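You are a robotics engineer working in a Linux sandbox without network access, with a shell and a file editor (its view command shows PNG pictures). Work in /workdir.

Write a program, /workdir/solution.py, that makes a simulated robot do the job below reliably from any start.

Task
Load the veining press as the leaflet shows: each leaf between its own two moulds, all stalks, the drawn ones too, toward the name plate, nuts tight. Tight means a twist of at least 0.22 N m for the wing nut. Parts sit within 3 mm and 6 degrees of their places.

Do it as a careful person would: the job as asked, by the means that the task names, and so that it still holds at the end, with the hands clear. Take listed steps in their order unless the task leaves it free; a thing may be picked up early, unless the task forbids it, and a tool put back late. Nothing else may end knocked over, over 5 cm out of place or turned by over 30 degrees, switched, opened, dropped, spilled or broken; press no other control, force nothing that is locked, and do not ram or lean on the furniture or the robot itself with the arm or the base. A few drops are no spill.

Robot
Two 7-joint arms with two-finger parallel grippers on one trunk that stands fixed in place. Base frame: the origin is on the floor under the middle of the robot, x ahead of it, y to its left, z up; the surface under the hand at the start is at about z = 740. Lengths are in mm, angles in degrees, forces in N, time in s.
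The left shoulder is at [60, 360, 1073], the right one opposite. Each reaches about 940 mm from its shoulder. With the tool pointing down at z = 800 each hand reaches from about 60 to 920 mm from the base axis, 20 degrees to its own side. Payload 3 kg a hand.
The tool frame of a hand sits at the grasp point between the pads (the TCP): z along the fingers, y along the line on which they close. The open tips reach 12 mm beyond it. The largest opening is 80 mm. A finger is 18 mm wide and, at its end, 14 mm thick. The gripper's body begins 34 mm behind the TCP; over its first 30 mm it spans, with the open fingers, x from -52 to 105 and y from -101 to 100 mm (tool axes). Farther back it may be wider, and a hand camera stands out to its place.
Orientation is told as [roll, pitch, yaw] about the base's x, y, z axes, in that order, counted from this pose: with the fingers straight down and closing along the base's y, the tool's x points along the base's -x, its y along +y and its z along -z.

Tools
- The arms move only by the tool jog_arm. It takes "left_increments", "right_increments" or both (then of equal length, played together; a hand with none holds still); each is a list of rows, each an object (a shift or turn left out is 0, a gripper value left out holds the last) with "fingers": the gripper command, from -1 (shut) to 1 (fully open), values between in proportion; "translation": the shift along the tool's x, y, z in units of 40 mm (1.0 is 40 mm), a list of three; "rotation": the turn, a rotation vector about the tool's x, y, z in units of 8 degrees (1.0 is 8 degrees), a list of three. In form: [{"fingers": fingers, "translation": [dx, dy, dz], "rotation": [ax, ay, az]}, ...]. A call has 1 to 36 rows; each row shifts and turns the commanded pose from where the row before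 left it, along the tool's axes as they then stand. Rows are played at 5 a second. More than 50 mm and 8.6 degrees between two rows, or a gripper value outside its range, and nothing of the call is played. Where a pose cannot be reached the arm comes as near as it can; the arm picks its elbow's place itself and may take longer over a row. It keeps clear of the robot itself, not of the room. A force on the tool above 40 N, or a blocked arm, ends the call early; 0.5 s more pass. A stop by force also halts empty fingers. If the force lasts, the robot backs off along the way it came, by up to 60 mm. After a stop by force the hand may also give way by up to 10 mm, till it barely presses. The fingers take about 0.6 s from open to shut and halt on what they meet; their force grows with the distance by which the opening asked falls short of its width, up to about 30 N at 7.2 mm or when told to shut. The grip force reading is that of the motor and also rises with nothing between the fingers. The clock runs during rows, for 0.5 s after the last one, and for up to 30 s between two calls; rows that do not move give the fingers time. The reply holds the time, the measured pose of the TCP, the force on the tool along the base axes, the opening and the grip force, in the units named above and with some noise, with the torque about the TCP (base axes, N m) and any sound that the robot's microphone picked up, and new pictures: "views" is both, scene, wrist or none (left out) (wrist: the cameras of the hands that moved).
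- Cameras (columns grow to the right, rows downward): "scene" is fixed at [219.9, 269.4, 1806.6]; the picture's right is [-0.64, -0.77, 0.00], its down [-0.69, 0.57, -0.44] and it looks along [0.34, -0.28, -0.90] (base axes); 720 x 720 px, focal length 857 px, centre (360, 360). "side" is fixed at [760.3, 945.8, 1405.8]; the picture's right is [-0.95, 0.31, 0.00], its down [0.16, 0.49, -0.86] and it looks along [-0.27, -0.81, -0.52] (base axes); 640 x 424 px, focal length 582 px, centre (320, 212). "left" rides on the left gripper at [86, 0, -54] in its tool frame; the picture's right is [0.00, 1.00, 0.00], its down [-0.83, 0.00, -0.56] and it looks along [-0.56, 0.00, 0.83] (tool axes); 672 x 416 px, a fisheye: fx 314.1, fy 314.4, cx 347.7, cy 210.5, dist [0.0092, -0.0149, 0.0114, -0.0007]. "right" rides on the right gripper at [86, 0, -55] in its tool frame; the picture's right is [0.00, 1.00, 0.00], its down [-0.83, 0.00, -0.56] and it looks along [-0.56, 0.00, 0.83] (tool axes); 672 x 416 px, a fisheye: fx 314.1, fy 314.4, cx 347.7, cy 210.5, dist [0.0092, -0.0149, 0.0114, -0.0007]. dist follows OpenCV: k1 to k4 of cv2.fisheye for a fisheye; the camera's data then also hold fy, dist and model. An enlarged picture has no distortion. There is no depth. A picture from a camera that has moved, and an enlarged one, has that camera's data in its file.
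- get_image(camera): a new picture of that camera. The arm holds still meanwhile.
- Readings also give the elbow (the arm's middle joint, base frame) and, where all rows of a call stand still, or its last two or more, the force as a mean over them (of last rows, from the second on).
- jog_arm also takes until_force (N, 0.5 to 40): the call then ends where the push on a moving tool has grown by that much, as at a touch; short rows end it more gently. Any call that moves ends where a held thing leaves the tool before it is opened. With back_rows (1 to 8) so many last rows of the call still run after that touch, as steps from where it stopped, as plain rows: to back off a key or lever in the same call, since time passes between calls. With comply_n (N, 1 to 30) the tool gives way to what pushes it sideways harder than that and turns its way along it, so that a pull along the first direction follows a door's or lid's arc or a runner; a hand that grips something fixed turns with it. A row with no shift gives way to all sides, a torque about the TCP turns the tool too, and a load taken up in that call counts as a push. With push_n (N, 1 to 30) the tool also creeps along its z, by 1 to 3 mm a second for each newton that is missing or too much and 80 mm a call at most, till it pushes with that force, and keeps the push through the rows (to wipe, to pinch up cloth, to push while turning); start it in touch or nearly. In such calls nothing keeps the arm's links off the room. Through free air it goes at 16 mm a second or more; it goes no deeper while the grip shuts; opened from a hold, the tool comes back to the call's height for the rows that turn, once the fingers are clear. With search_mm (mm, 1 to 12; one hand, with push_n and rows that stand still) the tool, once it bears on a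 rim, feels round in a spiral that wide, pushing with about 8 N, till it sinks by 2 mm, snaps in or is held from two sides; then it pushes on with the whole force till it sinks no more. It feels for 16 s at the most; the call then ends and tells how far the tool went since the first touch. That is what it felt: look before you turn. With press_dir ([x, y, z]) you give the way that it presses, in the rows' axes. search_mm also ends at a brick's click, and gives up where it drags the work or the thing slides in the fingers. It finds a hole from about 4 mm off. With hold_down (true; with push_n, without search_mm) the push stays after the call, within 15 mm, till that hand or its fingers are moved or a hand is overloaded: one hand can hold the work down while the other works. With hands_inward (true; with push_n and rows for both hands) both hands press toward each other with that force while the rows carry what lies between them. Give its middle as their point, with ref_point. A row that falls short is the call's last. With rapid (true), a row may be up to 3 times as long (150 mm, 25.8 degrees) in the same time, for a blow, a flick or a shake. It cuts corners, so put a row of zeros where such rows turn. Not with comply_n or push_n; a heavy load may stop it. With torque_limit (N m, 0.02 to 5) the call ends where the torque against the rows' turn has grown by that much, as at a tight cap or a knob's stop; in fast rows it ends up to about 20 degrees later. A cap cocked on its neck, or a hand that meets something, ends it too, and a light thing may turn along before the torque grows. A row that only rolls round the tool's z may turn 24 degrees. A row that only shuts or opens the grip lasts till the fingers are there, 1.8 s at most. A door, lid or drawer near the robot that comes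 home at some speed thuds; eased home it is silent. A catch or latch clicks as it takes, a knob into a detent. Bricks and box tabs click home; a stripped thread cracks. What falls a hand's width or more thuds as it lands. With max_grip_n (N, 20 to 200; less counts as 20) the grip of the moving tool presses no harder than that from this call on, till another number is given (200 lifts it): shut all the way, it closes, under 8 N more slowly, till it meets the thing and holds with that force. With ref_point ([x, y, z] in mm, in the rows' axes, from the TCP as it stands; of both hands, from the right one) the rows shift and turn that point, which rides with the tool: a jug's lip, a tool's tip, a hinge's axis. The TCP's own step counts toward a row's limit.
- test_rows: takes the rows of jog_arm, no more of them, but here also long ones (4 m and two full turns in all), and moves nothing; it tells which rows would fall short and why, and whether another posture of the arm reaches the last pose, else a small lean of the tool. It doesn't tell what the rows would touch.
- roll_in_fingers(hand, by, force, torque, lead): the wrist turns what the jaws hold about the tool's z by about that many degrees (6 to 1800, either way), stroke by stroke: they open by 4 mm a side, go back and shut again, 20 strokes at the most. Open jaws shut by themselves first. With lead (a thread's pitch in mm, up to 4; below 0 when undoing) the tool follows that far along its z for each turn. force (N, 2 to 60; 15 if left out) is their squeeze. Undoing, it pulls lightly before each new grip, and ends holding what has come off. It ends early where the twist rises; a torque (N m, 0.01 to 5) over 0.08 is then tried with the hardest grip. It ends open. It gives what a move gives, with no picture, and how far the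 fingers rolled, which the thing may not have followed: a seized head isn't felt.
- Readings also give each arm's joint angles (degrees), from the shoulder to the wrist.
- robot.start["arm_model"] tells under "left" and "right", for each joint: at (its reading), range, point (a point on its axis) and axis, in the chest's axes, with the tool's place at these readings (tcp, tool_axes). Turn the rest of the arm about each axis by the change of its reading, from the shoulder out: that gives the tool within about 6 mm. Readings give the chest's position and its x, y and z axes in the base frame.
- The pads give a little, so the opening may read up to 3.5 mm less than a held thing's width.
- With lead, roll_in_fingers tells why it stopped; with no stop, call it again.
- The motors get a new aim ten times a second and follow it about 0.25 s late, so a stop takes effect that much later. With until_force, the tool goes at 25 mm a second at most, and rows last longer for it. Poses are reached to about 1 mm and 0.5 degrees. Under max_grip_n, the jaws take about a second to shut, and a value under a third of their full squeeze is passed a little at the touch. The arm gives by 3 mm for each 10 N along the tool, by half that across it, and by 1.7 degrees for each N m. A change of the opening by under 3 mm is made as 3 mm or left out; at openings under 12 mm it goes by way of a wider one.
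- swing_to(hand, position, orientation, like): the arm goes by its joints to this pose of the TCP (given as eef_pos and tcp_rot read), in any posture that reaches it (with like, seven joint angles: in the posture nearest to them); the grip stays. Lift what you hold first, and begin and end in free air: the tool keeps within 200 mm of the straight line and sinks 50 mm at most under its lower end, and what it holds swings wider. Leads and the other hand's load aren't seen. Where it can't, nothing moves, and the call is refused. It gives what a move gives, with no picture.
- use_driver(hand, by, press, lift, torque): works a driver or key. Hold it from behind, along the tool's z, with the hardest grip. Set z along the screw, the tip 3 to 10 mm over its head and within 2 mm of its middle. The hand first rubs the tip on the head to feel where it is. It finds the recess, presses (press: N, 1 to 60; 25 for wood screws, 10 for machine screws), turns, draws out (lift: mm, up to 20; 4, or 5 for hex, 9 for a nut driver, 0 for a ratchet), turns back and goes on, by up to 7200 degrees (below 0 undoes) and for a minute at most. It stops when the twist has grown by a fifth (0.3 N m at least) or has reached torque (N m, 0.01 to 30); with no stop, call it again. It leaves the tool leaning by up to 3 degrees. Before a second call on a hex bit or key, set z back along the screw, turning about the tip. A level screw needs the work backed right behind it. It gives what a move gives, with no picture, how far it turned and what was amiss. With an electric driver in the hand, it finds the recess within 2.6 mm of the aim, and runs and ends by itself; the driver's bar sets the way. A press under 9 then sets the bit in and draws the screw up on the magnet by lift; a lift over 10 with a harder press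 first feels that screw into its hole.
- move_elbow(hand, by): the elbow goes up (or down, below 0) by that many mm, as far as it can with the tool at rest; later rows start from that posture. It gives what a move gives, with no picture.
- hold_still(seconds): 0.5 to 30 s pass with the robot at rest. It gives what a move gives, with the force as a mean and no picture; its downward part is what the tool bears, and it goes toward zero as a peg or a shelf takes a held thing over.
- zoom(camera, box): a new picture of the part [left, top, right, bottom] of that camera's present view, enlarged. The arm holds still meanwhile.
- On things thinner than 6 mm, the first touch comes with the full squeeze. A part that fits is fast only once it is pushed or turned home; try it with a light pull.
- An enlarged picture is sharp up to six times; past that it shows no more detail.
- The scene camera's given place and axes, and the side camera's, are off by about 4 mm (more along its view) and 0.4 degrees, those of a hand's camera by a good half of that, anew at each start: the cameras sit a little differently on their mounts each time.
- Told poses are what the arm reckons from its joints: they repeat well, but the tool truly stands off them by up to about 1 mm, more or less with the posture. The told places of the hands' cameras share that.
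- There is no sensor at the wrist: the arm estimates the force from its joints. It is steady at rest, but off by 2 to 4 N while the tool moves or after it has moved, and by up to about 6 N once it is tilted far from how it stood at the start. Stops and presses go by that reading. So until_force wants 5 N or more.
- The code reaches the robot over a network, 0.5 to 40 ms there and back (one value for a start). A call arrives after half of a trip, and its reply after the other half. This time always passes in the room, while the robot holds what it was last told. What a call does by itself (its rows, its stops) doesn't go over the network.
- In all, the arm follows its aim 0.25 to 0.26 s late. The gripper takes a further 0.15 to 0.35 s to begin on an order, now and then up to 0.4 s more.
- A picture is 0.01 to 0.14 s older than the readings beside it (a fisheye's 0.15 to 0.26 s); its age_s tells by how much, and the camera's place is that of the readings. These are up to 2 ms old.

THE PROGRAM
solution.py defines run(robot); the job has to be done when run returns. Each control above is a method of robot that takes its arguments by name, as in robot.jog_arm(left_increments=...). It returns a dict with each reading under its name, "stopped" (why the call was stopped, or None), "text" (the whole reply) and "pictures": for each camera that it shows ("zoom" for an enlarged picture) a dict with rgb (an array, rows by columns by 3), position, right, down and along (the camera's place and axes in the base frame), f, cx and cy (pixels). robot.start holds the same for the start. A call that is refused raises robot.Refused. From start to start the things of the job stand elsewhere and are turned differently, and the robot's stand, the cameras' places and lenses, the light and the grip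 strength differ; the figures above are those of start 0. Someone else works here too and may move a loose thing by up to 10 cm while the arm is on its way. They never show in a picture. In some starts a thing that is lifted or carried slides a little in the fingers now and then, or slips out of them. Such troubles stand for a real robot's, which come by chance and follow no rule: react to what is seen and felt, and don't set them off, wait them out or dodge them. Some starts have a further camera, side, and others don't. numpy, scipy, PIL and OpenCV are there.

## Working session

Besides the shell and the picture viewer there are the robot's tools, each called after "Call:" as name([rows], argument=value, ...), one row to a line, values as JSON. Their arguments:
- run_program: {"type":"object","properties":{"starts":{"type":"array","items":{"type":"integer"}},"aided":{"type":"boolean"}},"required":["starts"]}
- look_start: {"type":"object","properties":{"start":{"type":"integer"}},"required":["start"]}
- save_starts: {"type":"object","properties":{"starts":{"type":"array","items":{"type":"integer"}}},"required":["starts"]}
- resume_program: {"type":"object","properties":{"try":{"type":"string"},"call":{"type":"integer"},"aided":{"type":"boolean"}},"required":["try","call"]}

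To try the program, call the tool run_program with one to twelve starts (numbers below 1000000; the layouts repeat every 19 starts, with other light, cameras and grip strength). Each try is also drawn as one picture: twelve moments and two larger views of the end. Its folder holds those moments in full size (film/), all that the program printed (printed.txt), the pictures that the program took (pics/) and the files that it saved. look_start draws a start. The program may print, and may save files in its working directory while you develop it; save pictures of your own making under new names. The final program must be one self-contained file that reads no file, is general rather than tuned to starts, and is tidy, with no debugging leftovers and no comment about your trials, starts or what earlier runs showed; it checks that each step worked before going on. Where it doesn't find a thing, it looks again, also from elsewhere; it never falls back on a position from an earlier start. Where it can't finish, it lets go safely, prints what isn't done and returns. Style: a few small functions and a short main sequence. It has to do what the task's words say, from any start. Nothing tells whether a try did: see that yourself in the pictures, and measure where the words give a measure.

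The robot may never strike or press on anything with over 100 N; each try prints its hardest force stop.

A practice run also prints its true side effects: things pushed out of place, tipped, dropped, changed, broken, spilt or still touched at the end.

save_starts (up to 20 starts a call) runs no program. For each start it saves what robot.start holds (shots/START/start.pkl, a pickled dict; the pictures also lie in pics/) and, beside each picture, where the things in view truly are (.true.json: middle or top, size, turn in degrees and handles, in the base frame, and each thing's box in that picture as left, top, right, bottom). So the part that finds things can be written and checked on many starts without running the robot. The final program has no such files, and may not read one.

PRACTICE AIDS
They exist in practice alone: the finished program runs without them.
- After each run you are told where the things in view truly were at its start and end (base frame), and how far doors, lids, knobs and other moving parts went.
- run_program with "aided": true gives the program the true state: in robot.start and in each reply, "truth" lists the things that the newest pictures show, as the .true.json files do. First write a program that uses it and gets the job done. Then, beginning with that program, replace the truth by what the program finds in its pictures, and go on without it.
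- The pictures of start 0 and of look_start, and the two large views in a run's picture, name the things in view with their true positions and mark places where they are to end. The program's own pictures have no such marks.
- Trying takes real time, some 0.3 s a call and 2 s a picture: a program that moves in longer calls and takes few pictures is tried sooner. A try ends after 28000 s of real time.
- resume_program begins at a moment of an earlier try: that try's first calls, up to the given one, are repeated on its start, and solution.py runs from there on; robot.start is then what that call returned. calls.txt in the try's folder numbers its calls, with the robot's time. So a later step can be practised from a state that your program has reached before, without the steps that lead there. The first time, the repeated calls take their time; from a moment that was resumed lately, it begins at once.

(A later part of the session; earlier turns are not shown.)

View /tmp/a.png

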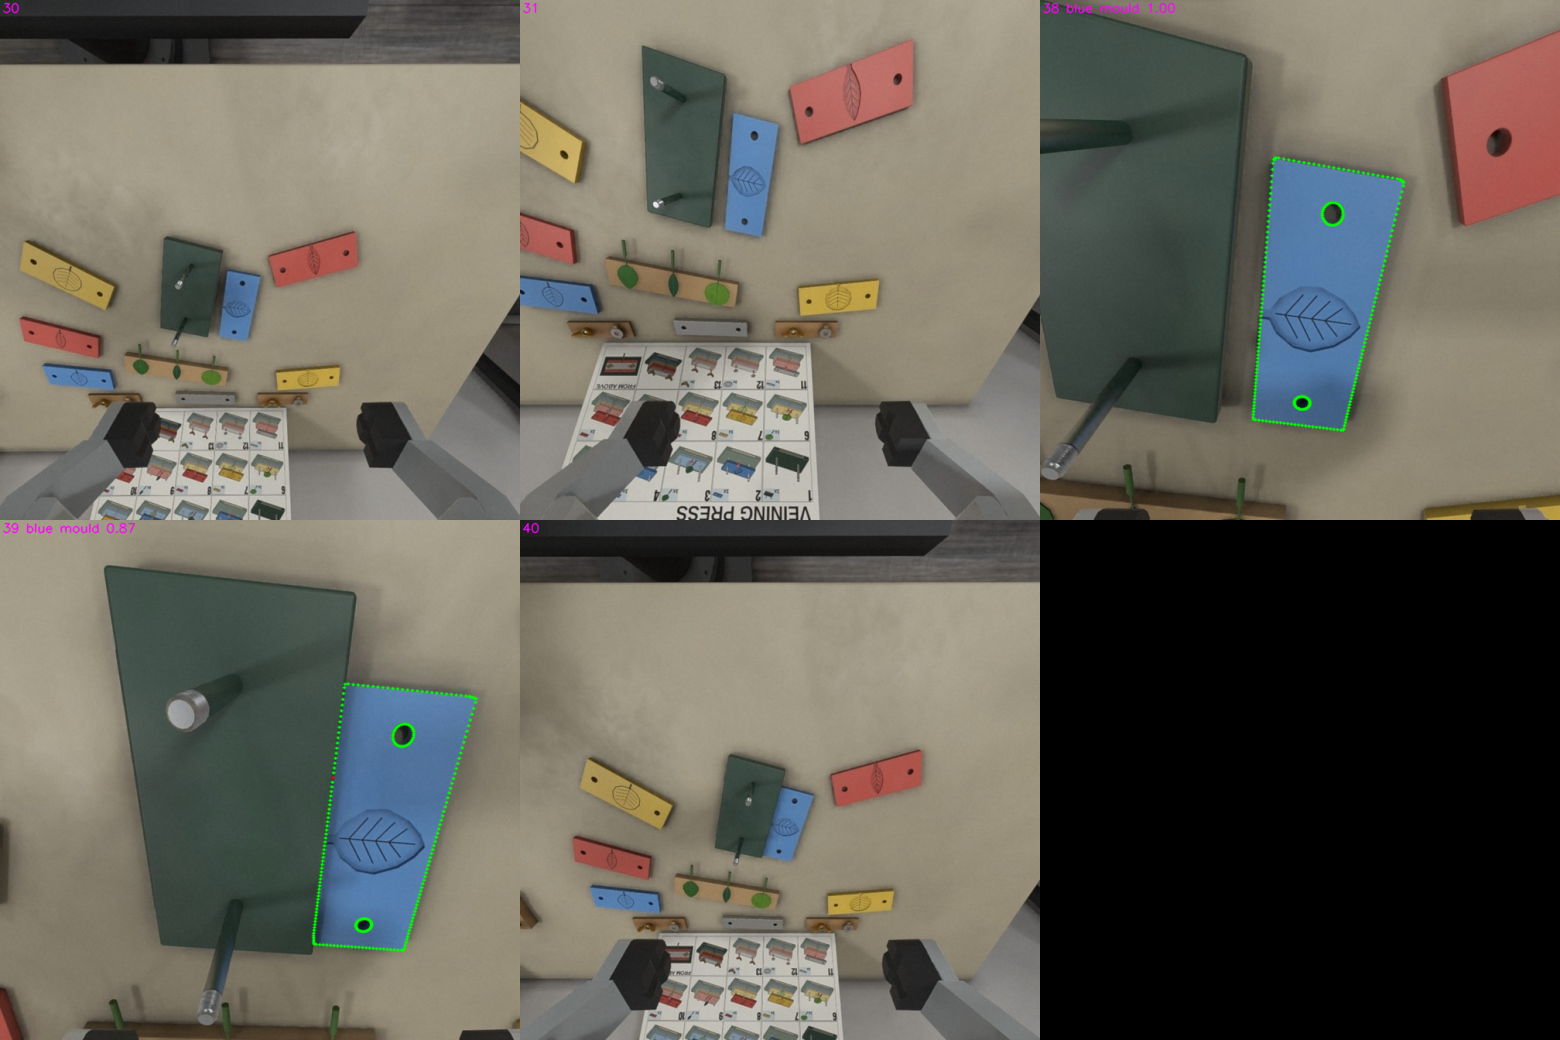

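```bash
cd /workdir && cat build.sh && wc -l src/*.py && cat src/a_head.py src/b_parts.py src/e_arm.py
```

```text
#!/bin/bash
# build.sh [final] | RES="('run',call)" STEPS=n EXP=file build.sh
cd /workdir
cat src/a_head.py src/b_parts.py src/c_view.py src/d_spot.py src/d_see.py src/d_tell.py src/e_arm.py src/f_bench.py src/g_handle.py src/h_steps.py > solution.py
if [ "$1" != final ]; then
  printf "\nRESUME=%s; STEPS=%s; PAD=%s\n" "${RES:-None}" "${STEPS:-99}" "${PAD:-0}" >> solution.py
  cat dev/trace.py >> solution.py
  [ -n "$EXP" ] && cat "$EXP" >> solution.py
fi
python -c "import solution" && wc -l solution.py
   92 src/a_head.py
  105 src/b_parts.py
   33 src/c_view.py
   86 src/d_see.py
   59 src/d_spot.py
  107 src/d_tell.py
  159 src/e_arm.py
  217 src/f_bench.py
  262 src/g_handle.py
  176 src/h_steps.py
 1296 total
"""Loads the veining press: six moulds with three leaves between them, the bar, washers and nuts.

Poses are 4 x 4 matrices in the base frame, in mm and degrees. A part's own frame lies in the middle
of its underside, x along its length; stalks and the name plate are on its -y side.
"""
from dataclasses import dataclass, field
from functools import lru_cache
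from itertools import product

import cv2
import numpy as np
from numpy.linalg import inv, norm
from scipy.spatial import ConvexHull, KDTree
from scipy.spatial.distance import cdist
from scipy.spatial.transform import Rotation


class Trouble(Exception):
    """A step did not work."""


# ---------------------------------------------------------------- geometry

DOWN = np.diag([-1.0, 1.0, -1.0, 1.0])


def pose(at=(0, 0, 0), yaw=0, pitch=0, roll=0):
    T = np.eye(4)
    T[:3, :3] = Rotation.from_euler("xyz", [roll, pitch, yaw], degrees=True).as_matrix()
    T[:3, 3] = at
    return T


def nudge(x):
    """The pose made of a shift x[:3] and a rotation vector x[3:]."""
    T = np.eye(4)
    T[:3, :3], T[:3, 3] = cv2.Rodrigues(np.radians(x[3:6]))[0], x[:3]
    return T


def step_between(A, B):
    """The shift and rotation vector that lead from A to B, in A's axes."""
    D = inv(A) @ B
    return np.r_[D[:3, 3], Rotation.from_matrix(D[:3, :3]).as_rotvec(degrees=True)]


def carry(T, points):
    return np.asarray(points, float) @ T[:3, :3].T + T[:3, 3]


def raised(T, by):
    return pose((0, 0, by)) @ T


def at_height(T, z):
    return raised(T, z - T[2, 3])


def bearing(v):
    return np.degrees(np.arctan2(v[1], v[0]))


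def yaw_of(T):
    return bearing(T[:, 1]) - 90


def tilt_of(T):
    return np.degrees(np.arccos(np.clip(T[2, 2], -1, 1)))


def wrap(angle, middle=0):
    return (angle - middle + 180) % 360 - 180 + middle


def box(x, y, z):
    return np.array(list(product(x, y, z)), float)


def ring(radius, z, x=0, count=36):
    a = np.arange(count) * 2 * np.pi / count
    return np.c_[x + radius * np.cos(a), radius * np.sin(a), np.full(count, z)]


def grid(xs, ys, z):
    x, y = np.meshgrid(xs, ys)
    return np.dstack([x, y, np.full(x.shape, z)])


def apart(A, B):
    """The level distance between two poses."""
    return norm(A[:2, 3] - B[:2, 3])



# ---------------------------------------------------------------- the things

TABLE = 740.0                   # height of the table top
CARRY = TABLE + 145             # height of the tool between places
AREA = grid(np.arange(280, 980, 2.0), np.arange(-360, 620, 2.0), TABLE)
STUDS, STUD_TOP, PITCH = (-52.0, 52.0), 98.5, 1.25
BASE_TOP, BAR_TOP, NUT_SEAT = 18.0, 90.0, 91.0
LEAFLET_SLOPE, LEAFLET_WIDTH = np.tan(np.radians(60)), 420
WRIST_MIDDLE = -45              # middle of the last joint's range
EDGE = 0.03                     # least contrast of an edge

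# Redness and yellowness, counted from the table's, and how far they may stray.
TINTS = {"table": (0, 0, 0.13), "steel": (-0.06, -0.12, 0.1), "wood": (0.14, 0.18, 0.13), "brass": (0.3, 0.76, 0.22),
         "base": (-0.24, -0.04, 0.16), "blue": (-0.42, -0.43, 0.3), "yellow": (0.08, 0.6, 0.2),
         "red": (0.59, -0.03, 0.3), "rose": (-0.51, 0.47, 0.18), "round": (-0.39, 0.73, 0.2),
         "willow": (-0.51, 0.17, 0.22), "stalk": (-0.34, 0.33, 0.3)}


@dataclass(eq=False)
class Part:
    name: str
    solids: list                # convex pieces, each given by its corners
    colours: list               # of the first pieces
    rims: list = field(default_factory=list)      # holes and other round edges
    rests: tuple = (0,)         # heights over the table at which it may lie
    span: float = 0             # width between the fingers
    opening: float = 0          # of the fingers beside it

    @property
    def corners(self):
        return np.vstack(self.solids)

    @property
    def top(self):
        return self.corners[:, 2].max()

    def lowest(self, T):
        return min(carry(T, self.corners)[:, 2].min(), T[2, 3])

    def bounds(self, margin):
        points, margin = np.vstack([(0, 0, 0), *self.solids, *self.rims]), np.array([margin, margin, 1])
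        return box(*np.transpose([points.min(0) - margin, points.max(0) + margin]))


def slab(length, width, height, bevel=0.4):
    half = np.array([length, width, height]) / 2
    return np.vstack([box(*np.outer(half - bevel + bevel * axis, (-1, 1))) for axis in np.eye(3)]) + [0, 0, half[2]]


def disc(radius, low, high):
    return np.vstack([ring(radius, low), ring(radius, high)])


def plate(name, solid, colour):
    width, top = 2 * solid[:, 1].max(), solid[:, 2].max()
    return Part(name, [solid], [colour], [ring(4.65, top, x) for x in STUDS], span=width, opening=width + 6)


def leaf(kind, half_outline):
    blade = np.array([(side * x, y, 0) for y, x in [(-22, 0), *half_outline, (22, 0)] for side in (-1, 1)])
    stalk, wire = carry(pose(roll=90), disc(2.5, 38, 62)), carry(pose(roll=90), disc(1, 20, 39))
    return Part(f"{kind} leaf", [blade, stalk, wire], [kind, "stalk"], rests=(14.7, 2), span=5, opening=22)


def wing(side):
    outline = [(6, 3.5), (11, 4.5), (19.5, 12.5), (20, 18.5), (18, 22), (12.7, 22), (6, 9.5)]
    return np.array([(side * x, y, z) for x, z in outline for y in (-1.75, 1.75)])


BASE = Part("base", [slab(170, 90, BASE_TOP, 1.2)], ["base"], [ring(3, STUD_TOP, x) for x in STUDS])
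MOULDS = {colour: plate(f"{colour} mould", slab(138, 56, 10), colour) for colour in ("blue", "yellow", "red")}
LEAVES = {"blue": leaf("rose", [(-17.6, 9), (-8.5, 15.7), (0.5, 16.6), (11.8, 12), (18.6, 6)]),
          "yellow": leaf("round", [(-18.3, 12), (-9.8, 20), (1.2, 22), (13.4, 18.2), (20.4, 10.3)]),
          "red": leaf("willow", [(-15.7, 5.6), (-8, 8.2), (0.5, 8.7), (9.6, 7), (17, 4)])}
NUT = Part("wing nut", [disc(7.7, 0, 10), wing(-1), wing(1)], ["brass"] * 3, [ring(4.2, 0), ring(4.2, 10)],
           span=39.5, opening=50)
CORK = Part("cork block", [slab(215, 46, 14)], ["wood"])
BOARD = Part("nut board", [slab(120, 36, 8)], ["wood"])
# The sides of the steel parts mirror their surroundings, so only their top faces are looked for.
BAR = plate("press bar", box((-68.8, 68.8), (-15.8, 15.8), (12,)), "steel")
WASHER = Part("washer", [ring(11.05, 2)], ["steel"], [ring(4.3, 2)], rests=(16, 8, 0), span=22, opening=32)

# The hand in the tool frame: body, motor, camera and wrist.
HAND = [np.vstack([box((-25, 25), (-88, 88), (-34,)), box((-25, 25), (-101, 101), (-45, -110))]),
        box((-52, -25), (-13, 13), (-45, -84)),
        np.array([(x, y, z) for x, z in ((25, -92), (76, -58), (96, -48), (115, -72), (85, -105)) for y in (-24, 24)]),
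        box((-50, 50), (-50, 50), (-110, -210)), box((-90, 90), (-90, 90), (-210, -300))]


def loaded_base(height):
    """The base with the moulds stacked on it to that height."""
    moulds = [slab(138, 56, min(height - BASE_TOP, 60)) + (0, 0, BASE_TOP)] if height > BASE_TOP else []
    return Part("press", BASE.solids + moulds, BASE.colours, BASE.rims)


def top_face(part):
    return Part(part.name, [part.corners[part.corners[:, 2] > part.top - 0.1]], part.colours, part.rims)


def fingers(opening):
    """The two fingers in the tool frame."""
    return [np.vstack([box((-half, half), (side * opening / 2, side * (opening / 2 + thick)), (z,))
                       for half, thick, z in ((9, 14, 12), (11, 26, -34))]) for side in (-1, 1)]


# ---------------------------------------------------------------- arms

def as_row(step):
    return {"translation": list(step[:3] / 40), "rotation": list(step[3:] / 8)}


class Arm:
    """One arm with its gripper and its camera."""

    def __init__(self, robot, side):
        self.robot, self.side, self.sign = robot, side, 1 if side == "left" else -1
        self.shoulder = pose((*robot.start["arm_model"][side]["point"][0][:2], robot.start["chest position"][2]))
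        self.read(robot.start)
        self.aim = self.pose
        self.lens = robot.start["pictures"][side]
        self.mount = inv(self.pose) @ camera_pose(self.lens)
        self.mount_error, self.table_colour = np.eye(4), np.zeros(3)
        self.part = self.hold = None      # what the fingers hold, and its pose in the tool frame

    def read(self, reply):
        roll, pitch, yaw = reply[self.side + "_tcp_rot"]
        self.pose = pose(reply[self.side + "_eef_pos"], yaw, pitch, roll) @ DOWN
        self.force = np.array(reply[self.side + "_force"])
        self.width = reply[self.side + "_grip_width"]
        self.joints = reply[self.side + "_joint angles"]

    def heading(self, T):
        return bearing(T[:2, 3] - self.shoulder[:2, 3])

    def wrist(self, T, near=WRIST_MIDDLE):
        """About what the last joint reads at this pose of the tool."""
        return wrap(self.sign * (yaw_of(T) - self.heading(T)), near)

    def wound(self, T):
        """How far the tool can turn clockwise from this pose until the last joint is in the middle of its range."""
        return self.sign * (self.wrist(T) - WRIST_MIDDLE)

    def strain(self, T):
        """Grows as the pose nears the ends of the arm's reach or of the last joint's range."""
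        reach = norm(carry(T, (0, 0, -210)) - self.shoulder[:3, 3])
        twist = abs(self.wound(T))
        return (reach / 400 + max(reach - 765, 0) ** 2 / 300 + max(380 - reach, 0) / 20
                + twist / 200 + max(twist - 130, 0) / 15)

    def rows(self, start, goal, wrist, step, turn_step):
        """Rows of a straight move, turning the way that keeps the last joint in its range."""
        swing = wrap(self.heading(goal) - self.heading(start))
        turn = self.sign * (self.wrist(goal) - self.wrist(start, wrist)) + swing
        if abs(wrap(turn)) < 10 and apart(start, goal) < 120:
            turn = wrap(turn)
        lean = step_between(pose(yaw=turn) @ start, goal) * [0, 0, 0, 1, 1, 1]
        shift = goal[:3, 3] - start[:3, 3]
        count = int(max(norm(shift) / step, (abs(turn) + norm(lean)) / turn_step)) + 1
        path = []
        for share in np.linspace(0, 1, count + 1):
            path.append(pose(yaw=share * turn) @ start @ nudge(share * lean))
            path[-1][:3, 3] = start[:3, 3] + share * shift
        return [as_row(step_between(a, b)) for a, b in zip(path, path[1:])]

    def jog(self, rows, **options):
        """Plays the rows; returns why they were stopped, if they were."""
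        for first in range(0, len(rows), 36):
            reply = self.robot.jog_arm(**{self.side + "_increments": rows[first:first + 36]}, **options)
            self.read(reply)
            if reply["stopped"]:
                self.aim = self.pose
                return reply["stopped"]

    def go(self, goal, step=40, **limit):
        """A straight move. Given a limit of force or torque, it may end early and then says so."""
        stopped = self.jog(self.rows(self.aim, goal, self.joints[6], step, 8) + [{}] * 2, **limit)
        if stopped and not limit:
            raise Trouble(f"the {self.side} arm was stopped: {stopped}")
        if not stopped:
            miss = step_between(goal, self.pose)
            self.aim = goal @ nudge(miss * np.where(abs(miss) > [1.2] * 3 + [0.6] * 3, 1, 0.5))
        return bool(stopped)

    def lower(self, goal, force=8, step=5):
        """Goes gently toward the goal; returns how far above it a touch ended the move."""
        return self.pose[2, 3] - goal[2, 3] if self.go(goal, step, until_force=force) else 0

    def press_down(self, rows, force, **options):
        """Plays the rows while the tool pushes straight down."""
        self.jog(rows, push_n=force, press_dir=list(-self.pose[2, :3]), **options)
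        self.aim = self.pose

    def roll(self, angle):
        """Turns the tool about its own axis, clockwise as seen from behind."""
        count = int(abs(angle) / 23) + 1
        self.aim = self.aim @ pose(yaw=angle)
        if stopped := self.jog([{"rotation": [0, 0, angle / count / 8]}] * count):
            raise Trouble(f"the {self.side} arm was stopped: {stopped}")

    def safe_height(self, T):
        """The tool's height at which the hand, turned like T, and its load pass over the press."""
        load = [carry(self.hold, self.part.corners)] if self.part else []
        return max(CARRY, CARRY - 25 + T[2, 3] - carry(T, np.vstack(HAND + load))[:, 2].min())

    def rise(self, height=CARRY):
        if self.aim[2, 3] < height - 3:
            self.go(at_height(self.aim, height), 25)

    def travel(self, goal):
        """Up to a safe height, across and down."""
        height = max(self.safe_height(self.aim), self.safe_height(goal))
        self.rise(height)
        self.go(at_height(goal, max(height, goal[2, 3])))
        if goal[2, 3] < height:
            self.go(goal)

    def park(self):
        self.travel(pose((380, 75 + 405 * self.sign, TABLE + 310)) @ DOWN)

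    def unfold(self):
        """Swings from the parked pose toward the table, into a posture with the elbow up and no twist."""
        self.read(self.robot.swing_to(hand=self.side, position=[600, 80 + 180 * self.sign, TABLE + 290],
                                      orientation=[0, 0, 0], like=[20, 20, 0, 100, 0, 70, 20]))
        self.aim = self.pose

    def reaches(self, *goals):
        rows, start, wrist = [], self.aim, self.joints[6]
        for goal in goals:
            rows += self.rows(start, goal, wrist, 300, 60)
            start, wrist = goal, self.wrist(goal)
        return "in reach" in self.robot.test_rows(**{self.side + "_increments": rows})["text"]

    def grip(self, opening, squeeze=200):
        self.jog([{"fingers": min(opening, 80) / 40 - 1}, {}], max_grip_n=squeeze)

    def check_grip(self):
        if not -3.7 < self.width - self.part.span < 1.5:
            part, self.part = self.part, None
            raise Trouble(f"the {part.name} is not in the fingers")

    def look(self, points):
        """An enlarged picture of these points, taken once the arm has come to rest."""
        self.read(self.robot.hold_still(seconds=0.6))
        v = carry(inv(self.pose @ self.mount @ self.mount_error), points)
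        off_axis = norm(v[:, :2], axis=1, keepdims=True) + 1e-9
        pixels = self.lens["f"] * np.arctan2(off_axis, v[:, 2:]) * v[:, :2] / off_axis
        pixels += [self.lens["cx"], self.lens["cy"]]
        size = np.array(self.lens["rgb"].shape[1::-1])
        low, high = np.clip(pixels.min(0) - 8, 0, size - 40), np.clip(pixels.max(0) + 8, 40, size)
        reply = self.robot.zoom(camera=self.side, box=[int(n) for n in (*low, *high)])
        return View(self, reply["pictures"]["zoom"])

    def look_at(self, part, T, margin=12):
        view = self.look(carry(T, part.bounds(margin)))
        if self.part not in (None, part):
            view.in_the_way.append(carry(self.pose @ self.hold, self.part.bounds(1)))
        return view

    def face(self, T, spin=0, distance=135):
        """Points the tool at a place from above, leaning as far as the reach needs."""
        lean = np.clip((apart(self.shoulder, T) - 700) / 7, 0, 25)
        self.travel(pose(T[:3, 3], self.heading(T), -lean) @ pose((0, 0, distance), spin) @ DOWN)
```

```bash
cd /workdir && cat src/f_bench.py src/g_handle.py
```

```text
# ---------------------------------------------------------------- the table

@lru_cache
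def hand_faces(opening):
    return [ConvexHull(piece).equations for piece in fingers(opening) + HAND]


def pierce(points, pieces):
    return any((points @ faces[:, :3].T + faces[:, 3] < 0).all(1).any() for faces in pieces)


class Bench:
    """The two arms and what they have seen of the table."""

    def __init__(self, robot):
        self.arms = [Arm(robot, side) for side in ("left", "right")]
        self.arm = self.arms[1]           # the one at work; the other is parked
        self.views, self.surveys = [], 0
        self.closeup = None               # the picture of the part measured last
        self.emptied = []                 # places cleared since the last survey
        self.press = self.foot = None     # the base's pose, and the middle of the leaflet's lower edge
        self.room, self.boards = None, []  # over the area: the distance to the nearest thing
        self.topmost, self.stack, self.nuts = BASE, BASE_TOP, set()
        self.setbacks, self.bumps = 0, []  # in the present step; bumps are points that stopped the fingers

    def use(self, arm):
        if arm is not self.arm or abs(arm.joints[2]) > 60:
            self.arm.park()
            self.arm = arm
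            arm.unfold()
        return arm

    def nearest_arm(self, T):
        return self.use(min(self.arms, key=lambda arm: apart(arm.shoulder, T) - 30 * (arm is self.arm)))

    def survey(self):
        """Pictures of the whole table, each time from other places."""
        ahead, aside, height = [(0, 180, 395), (40, 110, 330), (-30, 250, 360)][self.surveys % 3]
        self.views, self.emptied = [], []
        for arm in sorted(self.arms, key=lambda arm: arm is not self.arm):
            self.use(arm).grip(80)
            y = 130 + arm.sign * aside
            for x in (370, 600 + ahead):
                arm.travel(pose((x, y, TABLE + height)) @ DOWN)
                self.views.append(arm.look(box((x - 100, x + 340), (y - 320, y + 320), (TABLE,))))
            arm.table_colour += np.nanmedian([view.colour(AREA[::4, 20:240:4]) for view in self.views[-2:]], (0, 1, 2))
        bare = np.pad(likeness(self.views, AREA, "table") > 0.25, 1)
        self.room = 2 * cv2.distanceTransform(bare.astype(np.uint8), cv2.DIST_L2, 5)[1:-1, 1:-1]
        self.surveys += 1
        if self.stack == BAR_TOP:
            self.measure_boards()
        if self.foot is not None:
            self.measure_press(pose(yaw=self.nearest_arm(self.press).heading(self.press)) @ DOWN)

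    def measure_boards(self):
        """Finds the two nut boards. The close pictures join the survey, in which a washer hardly shows."""
        self.boards = []
        for guess in self.candidates(BOARD):
            arm = self.nearest_arm(guess)
            arm.face(guess, distance=170)
            self.views.append(arm.look_at(BOARD, guess, 40))
            T, share = best_fit(fit(self.views[-1:], BOARD, guess @ pose((0, y, 0), yaw), (6, 6, 0.3, 0.1, 0.1, 6))
                                for y in range(-12, 13, 6) for yaw in (-6, 0, 6))
            if share > 0.7:
                self.boards.append(T)
            if len(self.boards) == 2:
                break

    def behind_leaflet(self, points, margin):
        x, y, z = np.moveaxis(points - self.foot, -1, 0)
        return (abs(y) < LEAFLET_WIDTH / 2 + 25) & (x + margin > z / LEAFLET_SLOPE)

    def press_points(self):
        tops = [grid(np.linspace(-x, x, 36), np.linspace(-y, y, 20), z).reshape(-1, 3)
                for x, y, z in ((86, 46, BASE_TOP), (70, 29, self.stack))]
        studs = [ring(6, z, x, 8) for x in STUDS for z in np.arange(STUD_TOP + 2, self.stack, -5)]
        nuts = [ring(radius, z, x) for x in self.nuts for radius in (8, 15, 22) for z in (105, 116)]
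        return carry(self.press, np.vstack(tops + studs + nuts))

    def clearance(self, ground=()):
        """A test of whether the hand has room at a pose; ground holds further points to keep off."""
        hard = np.vstack([self.press_points(), *self.bumps, *ground])
        clutter = AREA[::3, ::3][self.room[::3, ::3] == 0] + (0, 0, 28)

        def clear(tool, opening):
            tips, body = carry(tool, np.vstack(fingers(opening))), carry(tool, np.vstack(HAND))
            faces = hand_faces(opening)
            return not (tips[:, 2].min() < TABLE + 0.6 or body[:, 2].min() < TABLE + 4
                        or self.behind_leaflet(tips, 1).any() or self.behind_leaflet(body, 6).any()
                        or pierce(carry(inv(tool), hard), faces)
                        or body[:, 2].min() < TABLE + 28 and pierce(carry(inv(tool), clutter), faces[2:]))
        return clear

    def free_spots(self):
        """Three roomy places on the bare table, near the press and this arm."""
        to_press, to_arm = (norm(AREA[..., :2] - T[:2, 3], axis=2) for T in (self.press, self.arm.shoulder))
        merit = np.minimum(self.room, 130) - 0.15 * abs(to_press - 260) - 0.2 * abs(to_arm - 580)
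        spots = []
        for _ in range(3):
            spots.append(AREA[np.unravel_index(merit.argmax(), merit.shape)])
            merit[norm(AREA - spots[-1], axis=2) < 70] = -np.inf
        return spots

    def candidates(self, part):
        """Where the survey shows something like the part on the table, the likeliest first."""
        allowed = np.maximum.accumulate(self.room > 12, axis=1) & ~self.behind_leaflet(AREA, 8)
        allowed &= AREA[..., 0] < self.foot[0] + 50
        allowed &= (abs(carry(inv(self.press), AREA)[..., :2]) > (90, 50)).any(2)
        found = [found for rest in {part.rests[0], part.rests[-1]}
                 for found in spot(self.views, part, AREA, TABLE + rest, allowed)]
        found.sort(key=lambda found: -found[0])
        places, emptied = [], [T for taken, T in self.emptied if taken is part]
        for score, T in found:
            if score > max(0.1, 0.4 * found[0][0]) and all(apart(T, other) > 25 for other in places + emptied):
                places.append(T)
        return places[:5]

    def measure(self, part, guess):
        """The part's pose from a close look near the guess; None if it isn't there."""
        arm, views = self.nearest_arm(guess), []
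        reach = abs(part.corners).max() + 25
        middle = raised(guess, part.top / 2)
        arm.grip(80)
        for spin in {NUT: (-55, 0, 55), WASHER: (-35, 35)}.get(part, (0,)):
            arm.face(middle, spin, max(125, reach + 50))
            views.append(arm.look(middle[:3, 3] + box((-reach, reach), (-reach, reach), (0,))))
        self.closeup = views[0]
        if part is NUT:
            T, share = nut_pose(views, middle[:3, 3])
        else:
            levels = [TABLE + rest for rest in part.rests] if guess[2, 3] < TABLE + 17 else [guess[2, 3]]
            T, share = flat_pose(views, part, [at_height(guess, level) for level in levels], reach + 15)
        return T if share > 0.65 else None

    def find(self, part, seat=None, upper=None):
        """The measured pose of a part. After a setback it may also lie askew over its seat."""
        astray = [self.press @ seat] if self.setbacks and seat is not None else []
        for guess in astray + self.candidates(part):
            T = self.measure(part, guess)
            if T is None or guess[2, 3] > TABLE + 17 and T[2, 3] < guess[2, 3] - 4:
                continue
            if part not in MOULDS.values() or is_upper(self.closeup, T) == upper:
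                return T
        raise Trouble(f"no {part.name} was found")

    def measure_press(self, tool):
        """Looks at the press from both sides, past what the hand holds, with the tool turned as given."""
        arm, model = self.arm, loaded_base(self.stack)
        for _ in range(3):
            above, views = raised(self.press, 20), []
            above[:3, :3] = tool[:3, :3]
            for eye in sorted((above @ pose((-10, side, -130)) for side in (-80, 80)), key=lambda T: apart(T, arm.aim)):
                arm.travel(eye)
                views.append(arm.look_at(model, self.press))
            guess = pose((*self.press[:2, 3], TABLE), yaw_of(self.press))
            T, share = best_fit(fit(views, model, guess, (3, 3, 1.5, 0.05, 0.05, 3), reaches)
                                for reaches in ((2, 1.5, 1, 0.8), (8, 5, 3, 1.5, 0.8)))
            if share > 0.55:
                self.press = T
                return
            arm.go(raised(arm.aim, 170))
            view = arm.look(guess[:3, 3] + box((-200, 200), (-200, 200), (0,)))
            T = spot([view], BASE, guess[:3, 3] + grid(*[np.arange(-210, 210, 2.0)] * 2, 0), TABLE)[0][1]
            self.press = min((T, T @ pose(yaw=180)), key=lambda way: abs(wrap(yaw_of(way) - yaw_of(guess))))
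        raise Trouble("the press cannot be measured")


def calibrate(bench, arm):
    """Measures the base from all round, and with it how the arm's camera sits; returns the pictures."""
    bench.use(arm)
    eyes = [bench.press @ pose((0, 0, 30), yaw, lean) @ pose((0, 0, 150)) @ DOWN
            for yaw in (0, 90, 180, 270) for lean in (-22, 15)]
    views, seen = [], []
    for eye in sorted(eyes, key=arm.wrist):
        if arm.reaches(eye):
            arm.travel(eye)
            view = arm.look_at(BASE, bench.press, 20)
            T, share = fit([view], BASE, bench.press, (20, 20, 5, 1, 1, 5), (10, 6, 3, 1.5))
            if share > 0.5:
                views.append(view)
                seen.append(T)
    if len(views) < 4:
        raise Trouble("the base cannot be measured")
    x = np.zeros(12)
    for reach in (1.5, 1, 0.8):
        found = [match_edges(view, BASE, T, reach) for view, T in zip(views, seen)]

        def residuals(x):
            arm.mount_error = nudge(x[:6])
            return np.concatenate([misses(v, bench.press @ nudge(x[6:]), m)[m[3] > EDGE] for v, m in zip(views, found)])

        for tolerance in (3, 1, 0.2):
            x = adjust(residuals, x, (9, 9, 9, 1, 1, 1, 20, 20, 2, 0.3, 0.3, 9), tolerance)
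        arm.mount_error = nudge(x[:6])
        seen = [bench.press @ nudge(x[6:])] * len(views)
    bench.press = pose((*seen[0][:2, 3], TABLE), yaw_of(seen[0]))
    return views


def get_ready(bench):
    """Finds the base, its name plate and the leaflet, and calibrates both hand cameras."""
    if not bench.views:
        bench.survey()
    score, bench.press = spot(bench.views, BASE, AREA, TABLE)[0]
    if score < 0.3:
        raise Trouble("the base was not found")
    views = [view for arm in sorted(bench.arms, key=lambda arm: arm is not bench.arm) for view in calibrate(bench, arm)]
    front, back = (name_plate_seen(views, bench.press @ pose(yaw=yaw)) for yaw in (0, 180))
    if abs(front - back) < 0.04:
        raise Trouble("the name plate was not found")
    bench.press = bench.press @ pose(yaw=0 if front > back else 180)
    roughly = pose(leaflet_foot(bench.views))
    arm = bench.nearest_arm(roughly)
    arm.face(roughly @ pose((-30, 0, 0)), distance=220)
    bench.foot = leaflet_foot(bench.views + [arm.look(carry(roughly, box((-40, 40), (-230, 230), (0,))))])


# ---------------------------------------------------------------- picking and placing

def grips_on(part, T):
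    """The tool's poses for gripping the part at T, each with a cost."""
    frame, yaws, most = T @ pose((0, 0, 5)), (0, 180), 15
    on_pad = [(-15, 9), (-10, 9), (-15, 10.5), (-18, 9)]
    if part in LEAVES.values():
        frame, yaws, on_pad = T @ pose((0, -50, 0)), (-90,), [(0, 8), (0, 10), (4, 9), (-4, 9), (0, 11.7)]
        if T[2, 2] < 0:
            frame, most, on_pad = frame @ pose(pitch=180), 50, [(-4, 8), (-6, 9), (-8, 11), (0, 11.7)]
    elif part is WASHER:
        frame, yaws, most, on_pad = pose(carry(T, (0, 0, 1))), range(0, 360, 15), 25, [(5, 9), (5, 10), (0, 11.7)]
    elif part is NUT:
        frame, most = pose(carry(T, (0, 0, 16.5)), bearing(T[:, 0]) + 90), 55
        on_pad = [(0, 2.5), (0, 5), (0, 7), (0, 8.5)]
        on_pad += [(side * x, z) for x, z in ((3, 6), (3, 8), (6, 7), (7.5, 8), (4, 9.5), (7.5, 9)) for side in (-1, 1)]
    grips = []
    for yaw, lean, (rank, (x, z)) in product(yaws, range(-most, most + 1, 5), enumerate(on_pad)):
        if part is WASHER:                # toward the lowest corner of the pad
            x *= -lean / most
        grips.append((abs(lean) / 20 + 0.4 * rank, frame @ pose(yaw=yaw, pitch=lean) @ DOWN @ pose((-x, 0, -z))))
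    return grips


def plan(bench, grips, T, goals, opening, most_lean=90):
    """The easiest arm, grip and goal for moving a thing from T, or None; after a setback it tries others."""
    clear, random = bench.clearance(), np.random.default_rng(bench.setbacks)
    options = []
    for (cost, grip), arm in product(grips, bench.arms):
        cost += arm.strain(grip) + 0.3 * (arm is not bench.arm) + min(bench.setbacks, 2) * random.random()
        if cost < 25:
            options += [(cost + extra + arm.strain(place), arm, grip, goal, place) for extra, goal in goals
                        for place in [goal @ inv(T) @ grip] if tilt_of(place @ DOWN) < most_lean]
    failed = []
    for _, arm, grip, goal, place in sorted(options, key=lambda option: option[0]):
        if not any(arm is other and abs(tool - like).max() < 8 and abs(tool - like)[:3, :3].max() < 0.05
                   for other, like in failed for tool in (grip, place)) and clear(place, opening):
            there = [at_height(grip, CARRY), grip]
            if bench.use(arm).reaches(*there, there[0], at_height(place, CARRY), place):
                return arm, grip, goal
            failed.append((arm, place if arm.reaches(*there) else grip))
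            if len(failed) > 20:
                break


def reach_down(bench, goal, play):
    """Lowers the open hand to the goal. Where the fingers are stopped, they keep off from then on."""
    arm = bench.arm
    arm.go(raised(goal, 20))
    if arm.lower(goal) > play:
        across = arm.width / 2 + np.linspace(0, 14, 6)
        bench.bumps.append(carry(arm.pose, box(range(-9, 10, 3), np.r_[across, -across], (13,))))
        raise Trouble("the fingers are blocked")


def take(bench, part, T, grip):
    """Has a last look at the part, grips it and lifts it."""
    arm = bench.arm
    arm.grip(part.opening)
    arm.travel(raised(grip, 60))
    seen, share = fit([arm.look_at(part, T)], part, T, (3, 3, 0.4, 1, 1, 3), (3, 1.5, 0.8))
    if share < 0.45:
        raise Trouble(f"the {part.name} has been moved")
    grip = pose(seen[:3, 3], wrap(yaw_of(seen @ inv(T)))) @ pose(-T[:3, 3]) @ grip
    reach_down(bench, grip, 4)
    if part.span < 30 and T[2, 3] < TABLE + 11 or tilt_of(T) > 60:      # it lies low: rest the tips beside it
        arm.lower(raised(grip, -3), 5, 1)
    arm.grip(0, 20 if part.span < 30 else 200)
    arm.part, arm.hold = part, inv(arm.pose) @ seen
    arm.check_grip()
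    bench.emptied.append((part, T))
    arm.go(raised(arm.aim, 20), 10)
    arm.rise()
    arm.check_grip()


def measure_hold(arm):
    """Checks how the part sits in the fingers. One picture tells little depth, so it first expects no slip."""
    arm.check_grip()
    held = arm.pose @ arm.hold
    view = arm.look_at(arm.part, held)
    T, share = fit([view], arm.part, held, (0.3, 0.3, 0.3, 2, 2, 2), (1.5, 0.8))
    slipped = fit([view], arm.part, held, (4, 4, 4, 6, 6, 6))
    if slipped[1] > share + 0.05:
        T, share = slipped
    if share < 0.5:
        raise Trouble(f"the {arm.part.name} has slipped in the fingers")
    arm.hold = inv(arm.pose) @ T


def release(arm):
    opening, arm.part = arm.part.opening, None
    arm.grip(opening)
    arm.go(raised(arm.aim, 15), 10)
    arm.rise()


def set_down(arm, goal):
    """Puts what the hand holds on the table."""
    place = goal @ inv(arm.hold)
    place = raised(place, max(0, TABLE + 0.8 - carry(place, np.vstack(fingers(arm.width)))[:, 2].min()))
    arm.travel(raised(place, 20))
    arm.lower(place, 6)
    release(arm)


def table_places(bench, part, T):
    """Poses on the bare table, with costs."""
    rolls, gaps, places = (0,), (1, 4), []
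    if part is NUT:                       # it rights itself from a small tilt, or else is laid on its side
        rolls = np.sign(T[2, 1]) * np.array((0, 15, 28, 33, 114))
    elif T[2, 2] < 0:                     # a leaf that lies face down is stood on its tip, to fall over
        rolls, gaps = (-56, -62, -68, -74, 180), (1, 8, 16)
    for at, yaw, roll in product(bench.free_spots(), range(0, 360, 30), rolls):
        place = pose(at, yaw, roll=roll)
        cost = abs(roll) / 4 + 2 * place[0, 2]
        places += [(cost + gap / 4, raised(place, TABLE + gap - part.lowest(place))) for gap in gaps]
    return places


def pull(bench, frame, by, spots, opening, ground=()):
    """Draws a thing along the frame's -y, with the finger tips at one of the spots behind it, if they fit there."""
    clear = bench.clearance(ground)
    hooks = [(rank / 2 + abs(lean - 20) / 10, frame @ pose(at, 90, -lean) @ pose(yaw=spin) @ DOWN @ pose((-x, 0, -12)))
             for rank, at in enumerate(spots) for lean in range(10, 36, 5) for spin, x in ((0, 9), (180, -9))]
    hooks = [(cost, hook) for cost, hook in hooks
             if all(clear(pose(-way * frame[:3, 1]) @ hook, opening) for way in range(0, int(by), 8))]
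    choice = plan(bench, hooks, frame, [(0, frame @ pose((0, -by - 3, 0)))], opening)
    if choice:
        arm, hook, goal = choice
        arm.grip(opening)
        arm.travel(raised(hook, 60))
        reach_down(bench, hook, 2)
        arm.lower(goal @ inv(frame) @ arm.aim, 20)
        arm.go(pose(3 * frame[:3, 1] + (0, 0, 12)) @ arm.aim, 10)
        arm.rise()
    return bool(choice)


def pull_flat(bench, part, T, by):
    if not pull(bench, T, by, [(0, part.corners[:, 1].max() + 5, part.top - 5.5)], 60):
        raise Trouble(f"the {part.name} is out of reach")


def away_from_robot(T):
    return T if T[0, 1] > 0 else T @ pose(yaw=180)


def free_bar(bench, T):
    """Draws the bar off the leaflet until the hand fits over it, and first the cork block if that is in the way."""
    T, clear = away_from_robot(T), bench.clearance()
    for by in range(4, 100, 2):
        drawn = T @ pose((0, -by, 0))
        if any(clear(grip, BAR.opening) for _, grip in grips_on(BAR, drawn @ pose((0, 4, 0)))[::4]):
            break
    bench.survey()
    cork = away_from_robot(bench.find(CORK))
    needed = np.vstack([box((-69, 69), (-19,), (0,)), box((-25, 25), (-37,), (0,))])      # the bar, and a finger
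    x, y, _ = carry(inv(cork) @ drawn, needed).T
    overlap = 23 - y[(abs(x) < 112) & (y > -40)].min(initial=23)
    if overlap > 0:
        pull_flat(bench, CORK, cork, min(overlap + 1, 40))
    pull_flat(bench, BAR, T, by)
    return drawn


def rake(bench, part, T, ground):
    """Draws a part that lies awkwardly out onto the open table; returns about where it is then."""
    ways = []
    for yaw in yaw_of(T) + np.arange(0, 360, 90 if part.corners[:, 0].max() > 50 else 30):
        turned = pose((*T[:2, 3], TABLE), yaw)
        low, high = (extreme(carry(inv(turned) @ T, part.corners), axis=0) for extreme in (np.min, np.max))
        x, y, _ = np.moveaxis(carry(inv(turned), AREA) - low, -1, 0)
        ahead = (-10 < x) & (x < high[0] - low[0] + 10) & (-65 < y) & (y < -10)
        room = np.minimum(bench.room, 8) * (AREA[..., 0] > 360)
        frame = turned @ pose(((low[0] + high[0]) / 2, high[1], 0))
        ways.append((room[ahead].sum() / (high[0] - low[0] + 20) * (8 + frame[0, 1]), frame))
    for _, frame in sorted(ways, key=lambda way: -way[0]):
        if pull(bench, frame, 60, [(x, 4, z) for z in (1.2, 9.3) for x in (0, -4, 4, -8, 8)], 3, ground):
            return pose(-57 * frame[:3, 1]) @ T
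    raise Trouble(f"the {part.name} is out of reach")


def board_points(bench, part, T):
    """Points on the nut boards, each with a peg for the nut and a rib for the washer."""
    shapes = [grid(np.linspace(-60, 60, 81), np.linspace(-18, 18, 25), 8.5).reshape(-1, 3),
              grid(np.linspace(-40, -32, 5), np.linspace(-17, 17, 18), 16).reshape(-1, 3),
              *(ring(3.5, z, 25, 12) for z in (11, 14, 17))]
    for board in bench.boards:
        wrong_way = (carry(inv(board), T[:3, 3])[0] > 0) != (part is NUT)
        yield carry(board @ pose(yaw=180 * wrong_way), np.vstack(shapes))


def fetch(bench, part, T, seats, most_lean):
    """Lifts the part at T in a grip that suits one of its seats on the press; returns that seat."""
    for _ in range(6):
        T = raised(T, max(0, TABLE - part.lowest(T)))
        ground = list(board_points(bench, part, T))
        if bench.bumps and part.lowest(T) < TABLE + 3:
            ground.append(surroundings(bench.closeup, part, T))
        clear = bench.clearance(ground)
        grips = [(cost, grip) for cost, grip in grips_on(part, T)
                 if clear(grip, part.opening) and clear(grip, part.span)]
        if choice := plan(bench, grips, T, [(0, bench.press @ seat) for seat in seats], part.opening, most_lean):
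            take(bench, part, T, choice[1])
            return inv(bench.press) @ choice[2]
        if choice := plan(bench, grips, T, table_places(bench, part, T), part.opening):
            arm, grip, guess = choice
            take(bench, part, T, grip)
            measure_hold(arm)
            set_down(arm, guess)
        elif part is BAR and bench.behind_leaflet(carry(T, BAR.corners), 80).any():
            guess = free_bar(bench, T)
        else:
            guess = rake(bench, part, T, ground)
        if (T := bench.measure(part, at_height(guess, TABLE))) is None:
            raise Trouble(f"the {part.name} is not where it was put")
    raise Trouble(f"no grip was found for the {part.name}")


def line_up(bench, seat):
    """Measures the press and the held part; returns the tool's pose that puts the part on the seat."""
    arm = bench.arm
    bench.measure_press(bench.press @ seat @ inv(arm.hold))
    measure_hold(arm)
    return bench.press @ seat @ inv(arm.hold)


def slide_on(bench, place, play):
    """Lowers the held part over the studs to within the play of its place; where it catches, it tries a little aside."""
    arm = bench.arm
    entry = bench.press[2, 3] + STUD_TOP - (place @ arm.hold)[2, 3]
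    arm.travel(raised(place, entry + 14))
    for aside in sorted(box(range(-2, 3), range(-1, 2), (0,)), key=lambda cell: norm(cell * (0.9, 1, 1))):
        trial = pose(carry(pose(yaw=yaw_of(place)), 1.3 * aside)) @ place
        for height in (entry + 4, entry + 3):
            arm.go(raised(trial, height), 5)
        if arm.lower(at_height(arm.aim, place[2, 3] + max(entry - 8, 0)), 5.5, 1) > play:
            continue
        if arm.lower(at_height(arm.aim, place[2, 3]), 8, 3) > 1.5:        # on the shoulder below the thread
            arm.press_down([{}] * 3, 8, search_mm=2)
        if arm.pose[2, 3] < place[2, 3] + play:
            return arm.check_grip()
    raise Trouble(f"the {arm.part.name} does not go onto the studs")


def let_go(bench):
    """Puts down whatever the hand still holds and raises the hand."""
    arm = bench.arm
    try:
        arm.jog([{}] * 3)
        if arm.part:
            arm.check_grip()
            arm.rise()
            held = arm.pose @ arm.hold
            set_down(arm, pose(bench.free_spots()[0] + (0, 0, 1) - (*held[:2, 3], arm.part.lowest(held))) @ held)
    except Trouble:
        arm.part = None
    arm.grip(arm.width + 12)
    arm.rise()
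```

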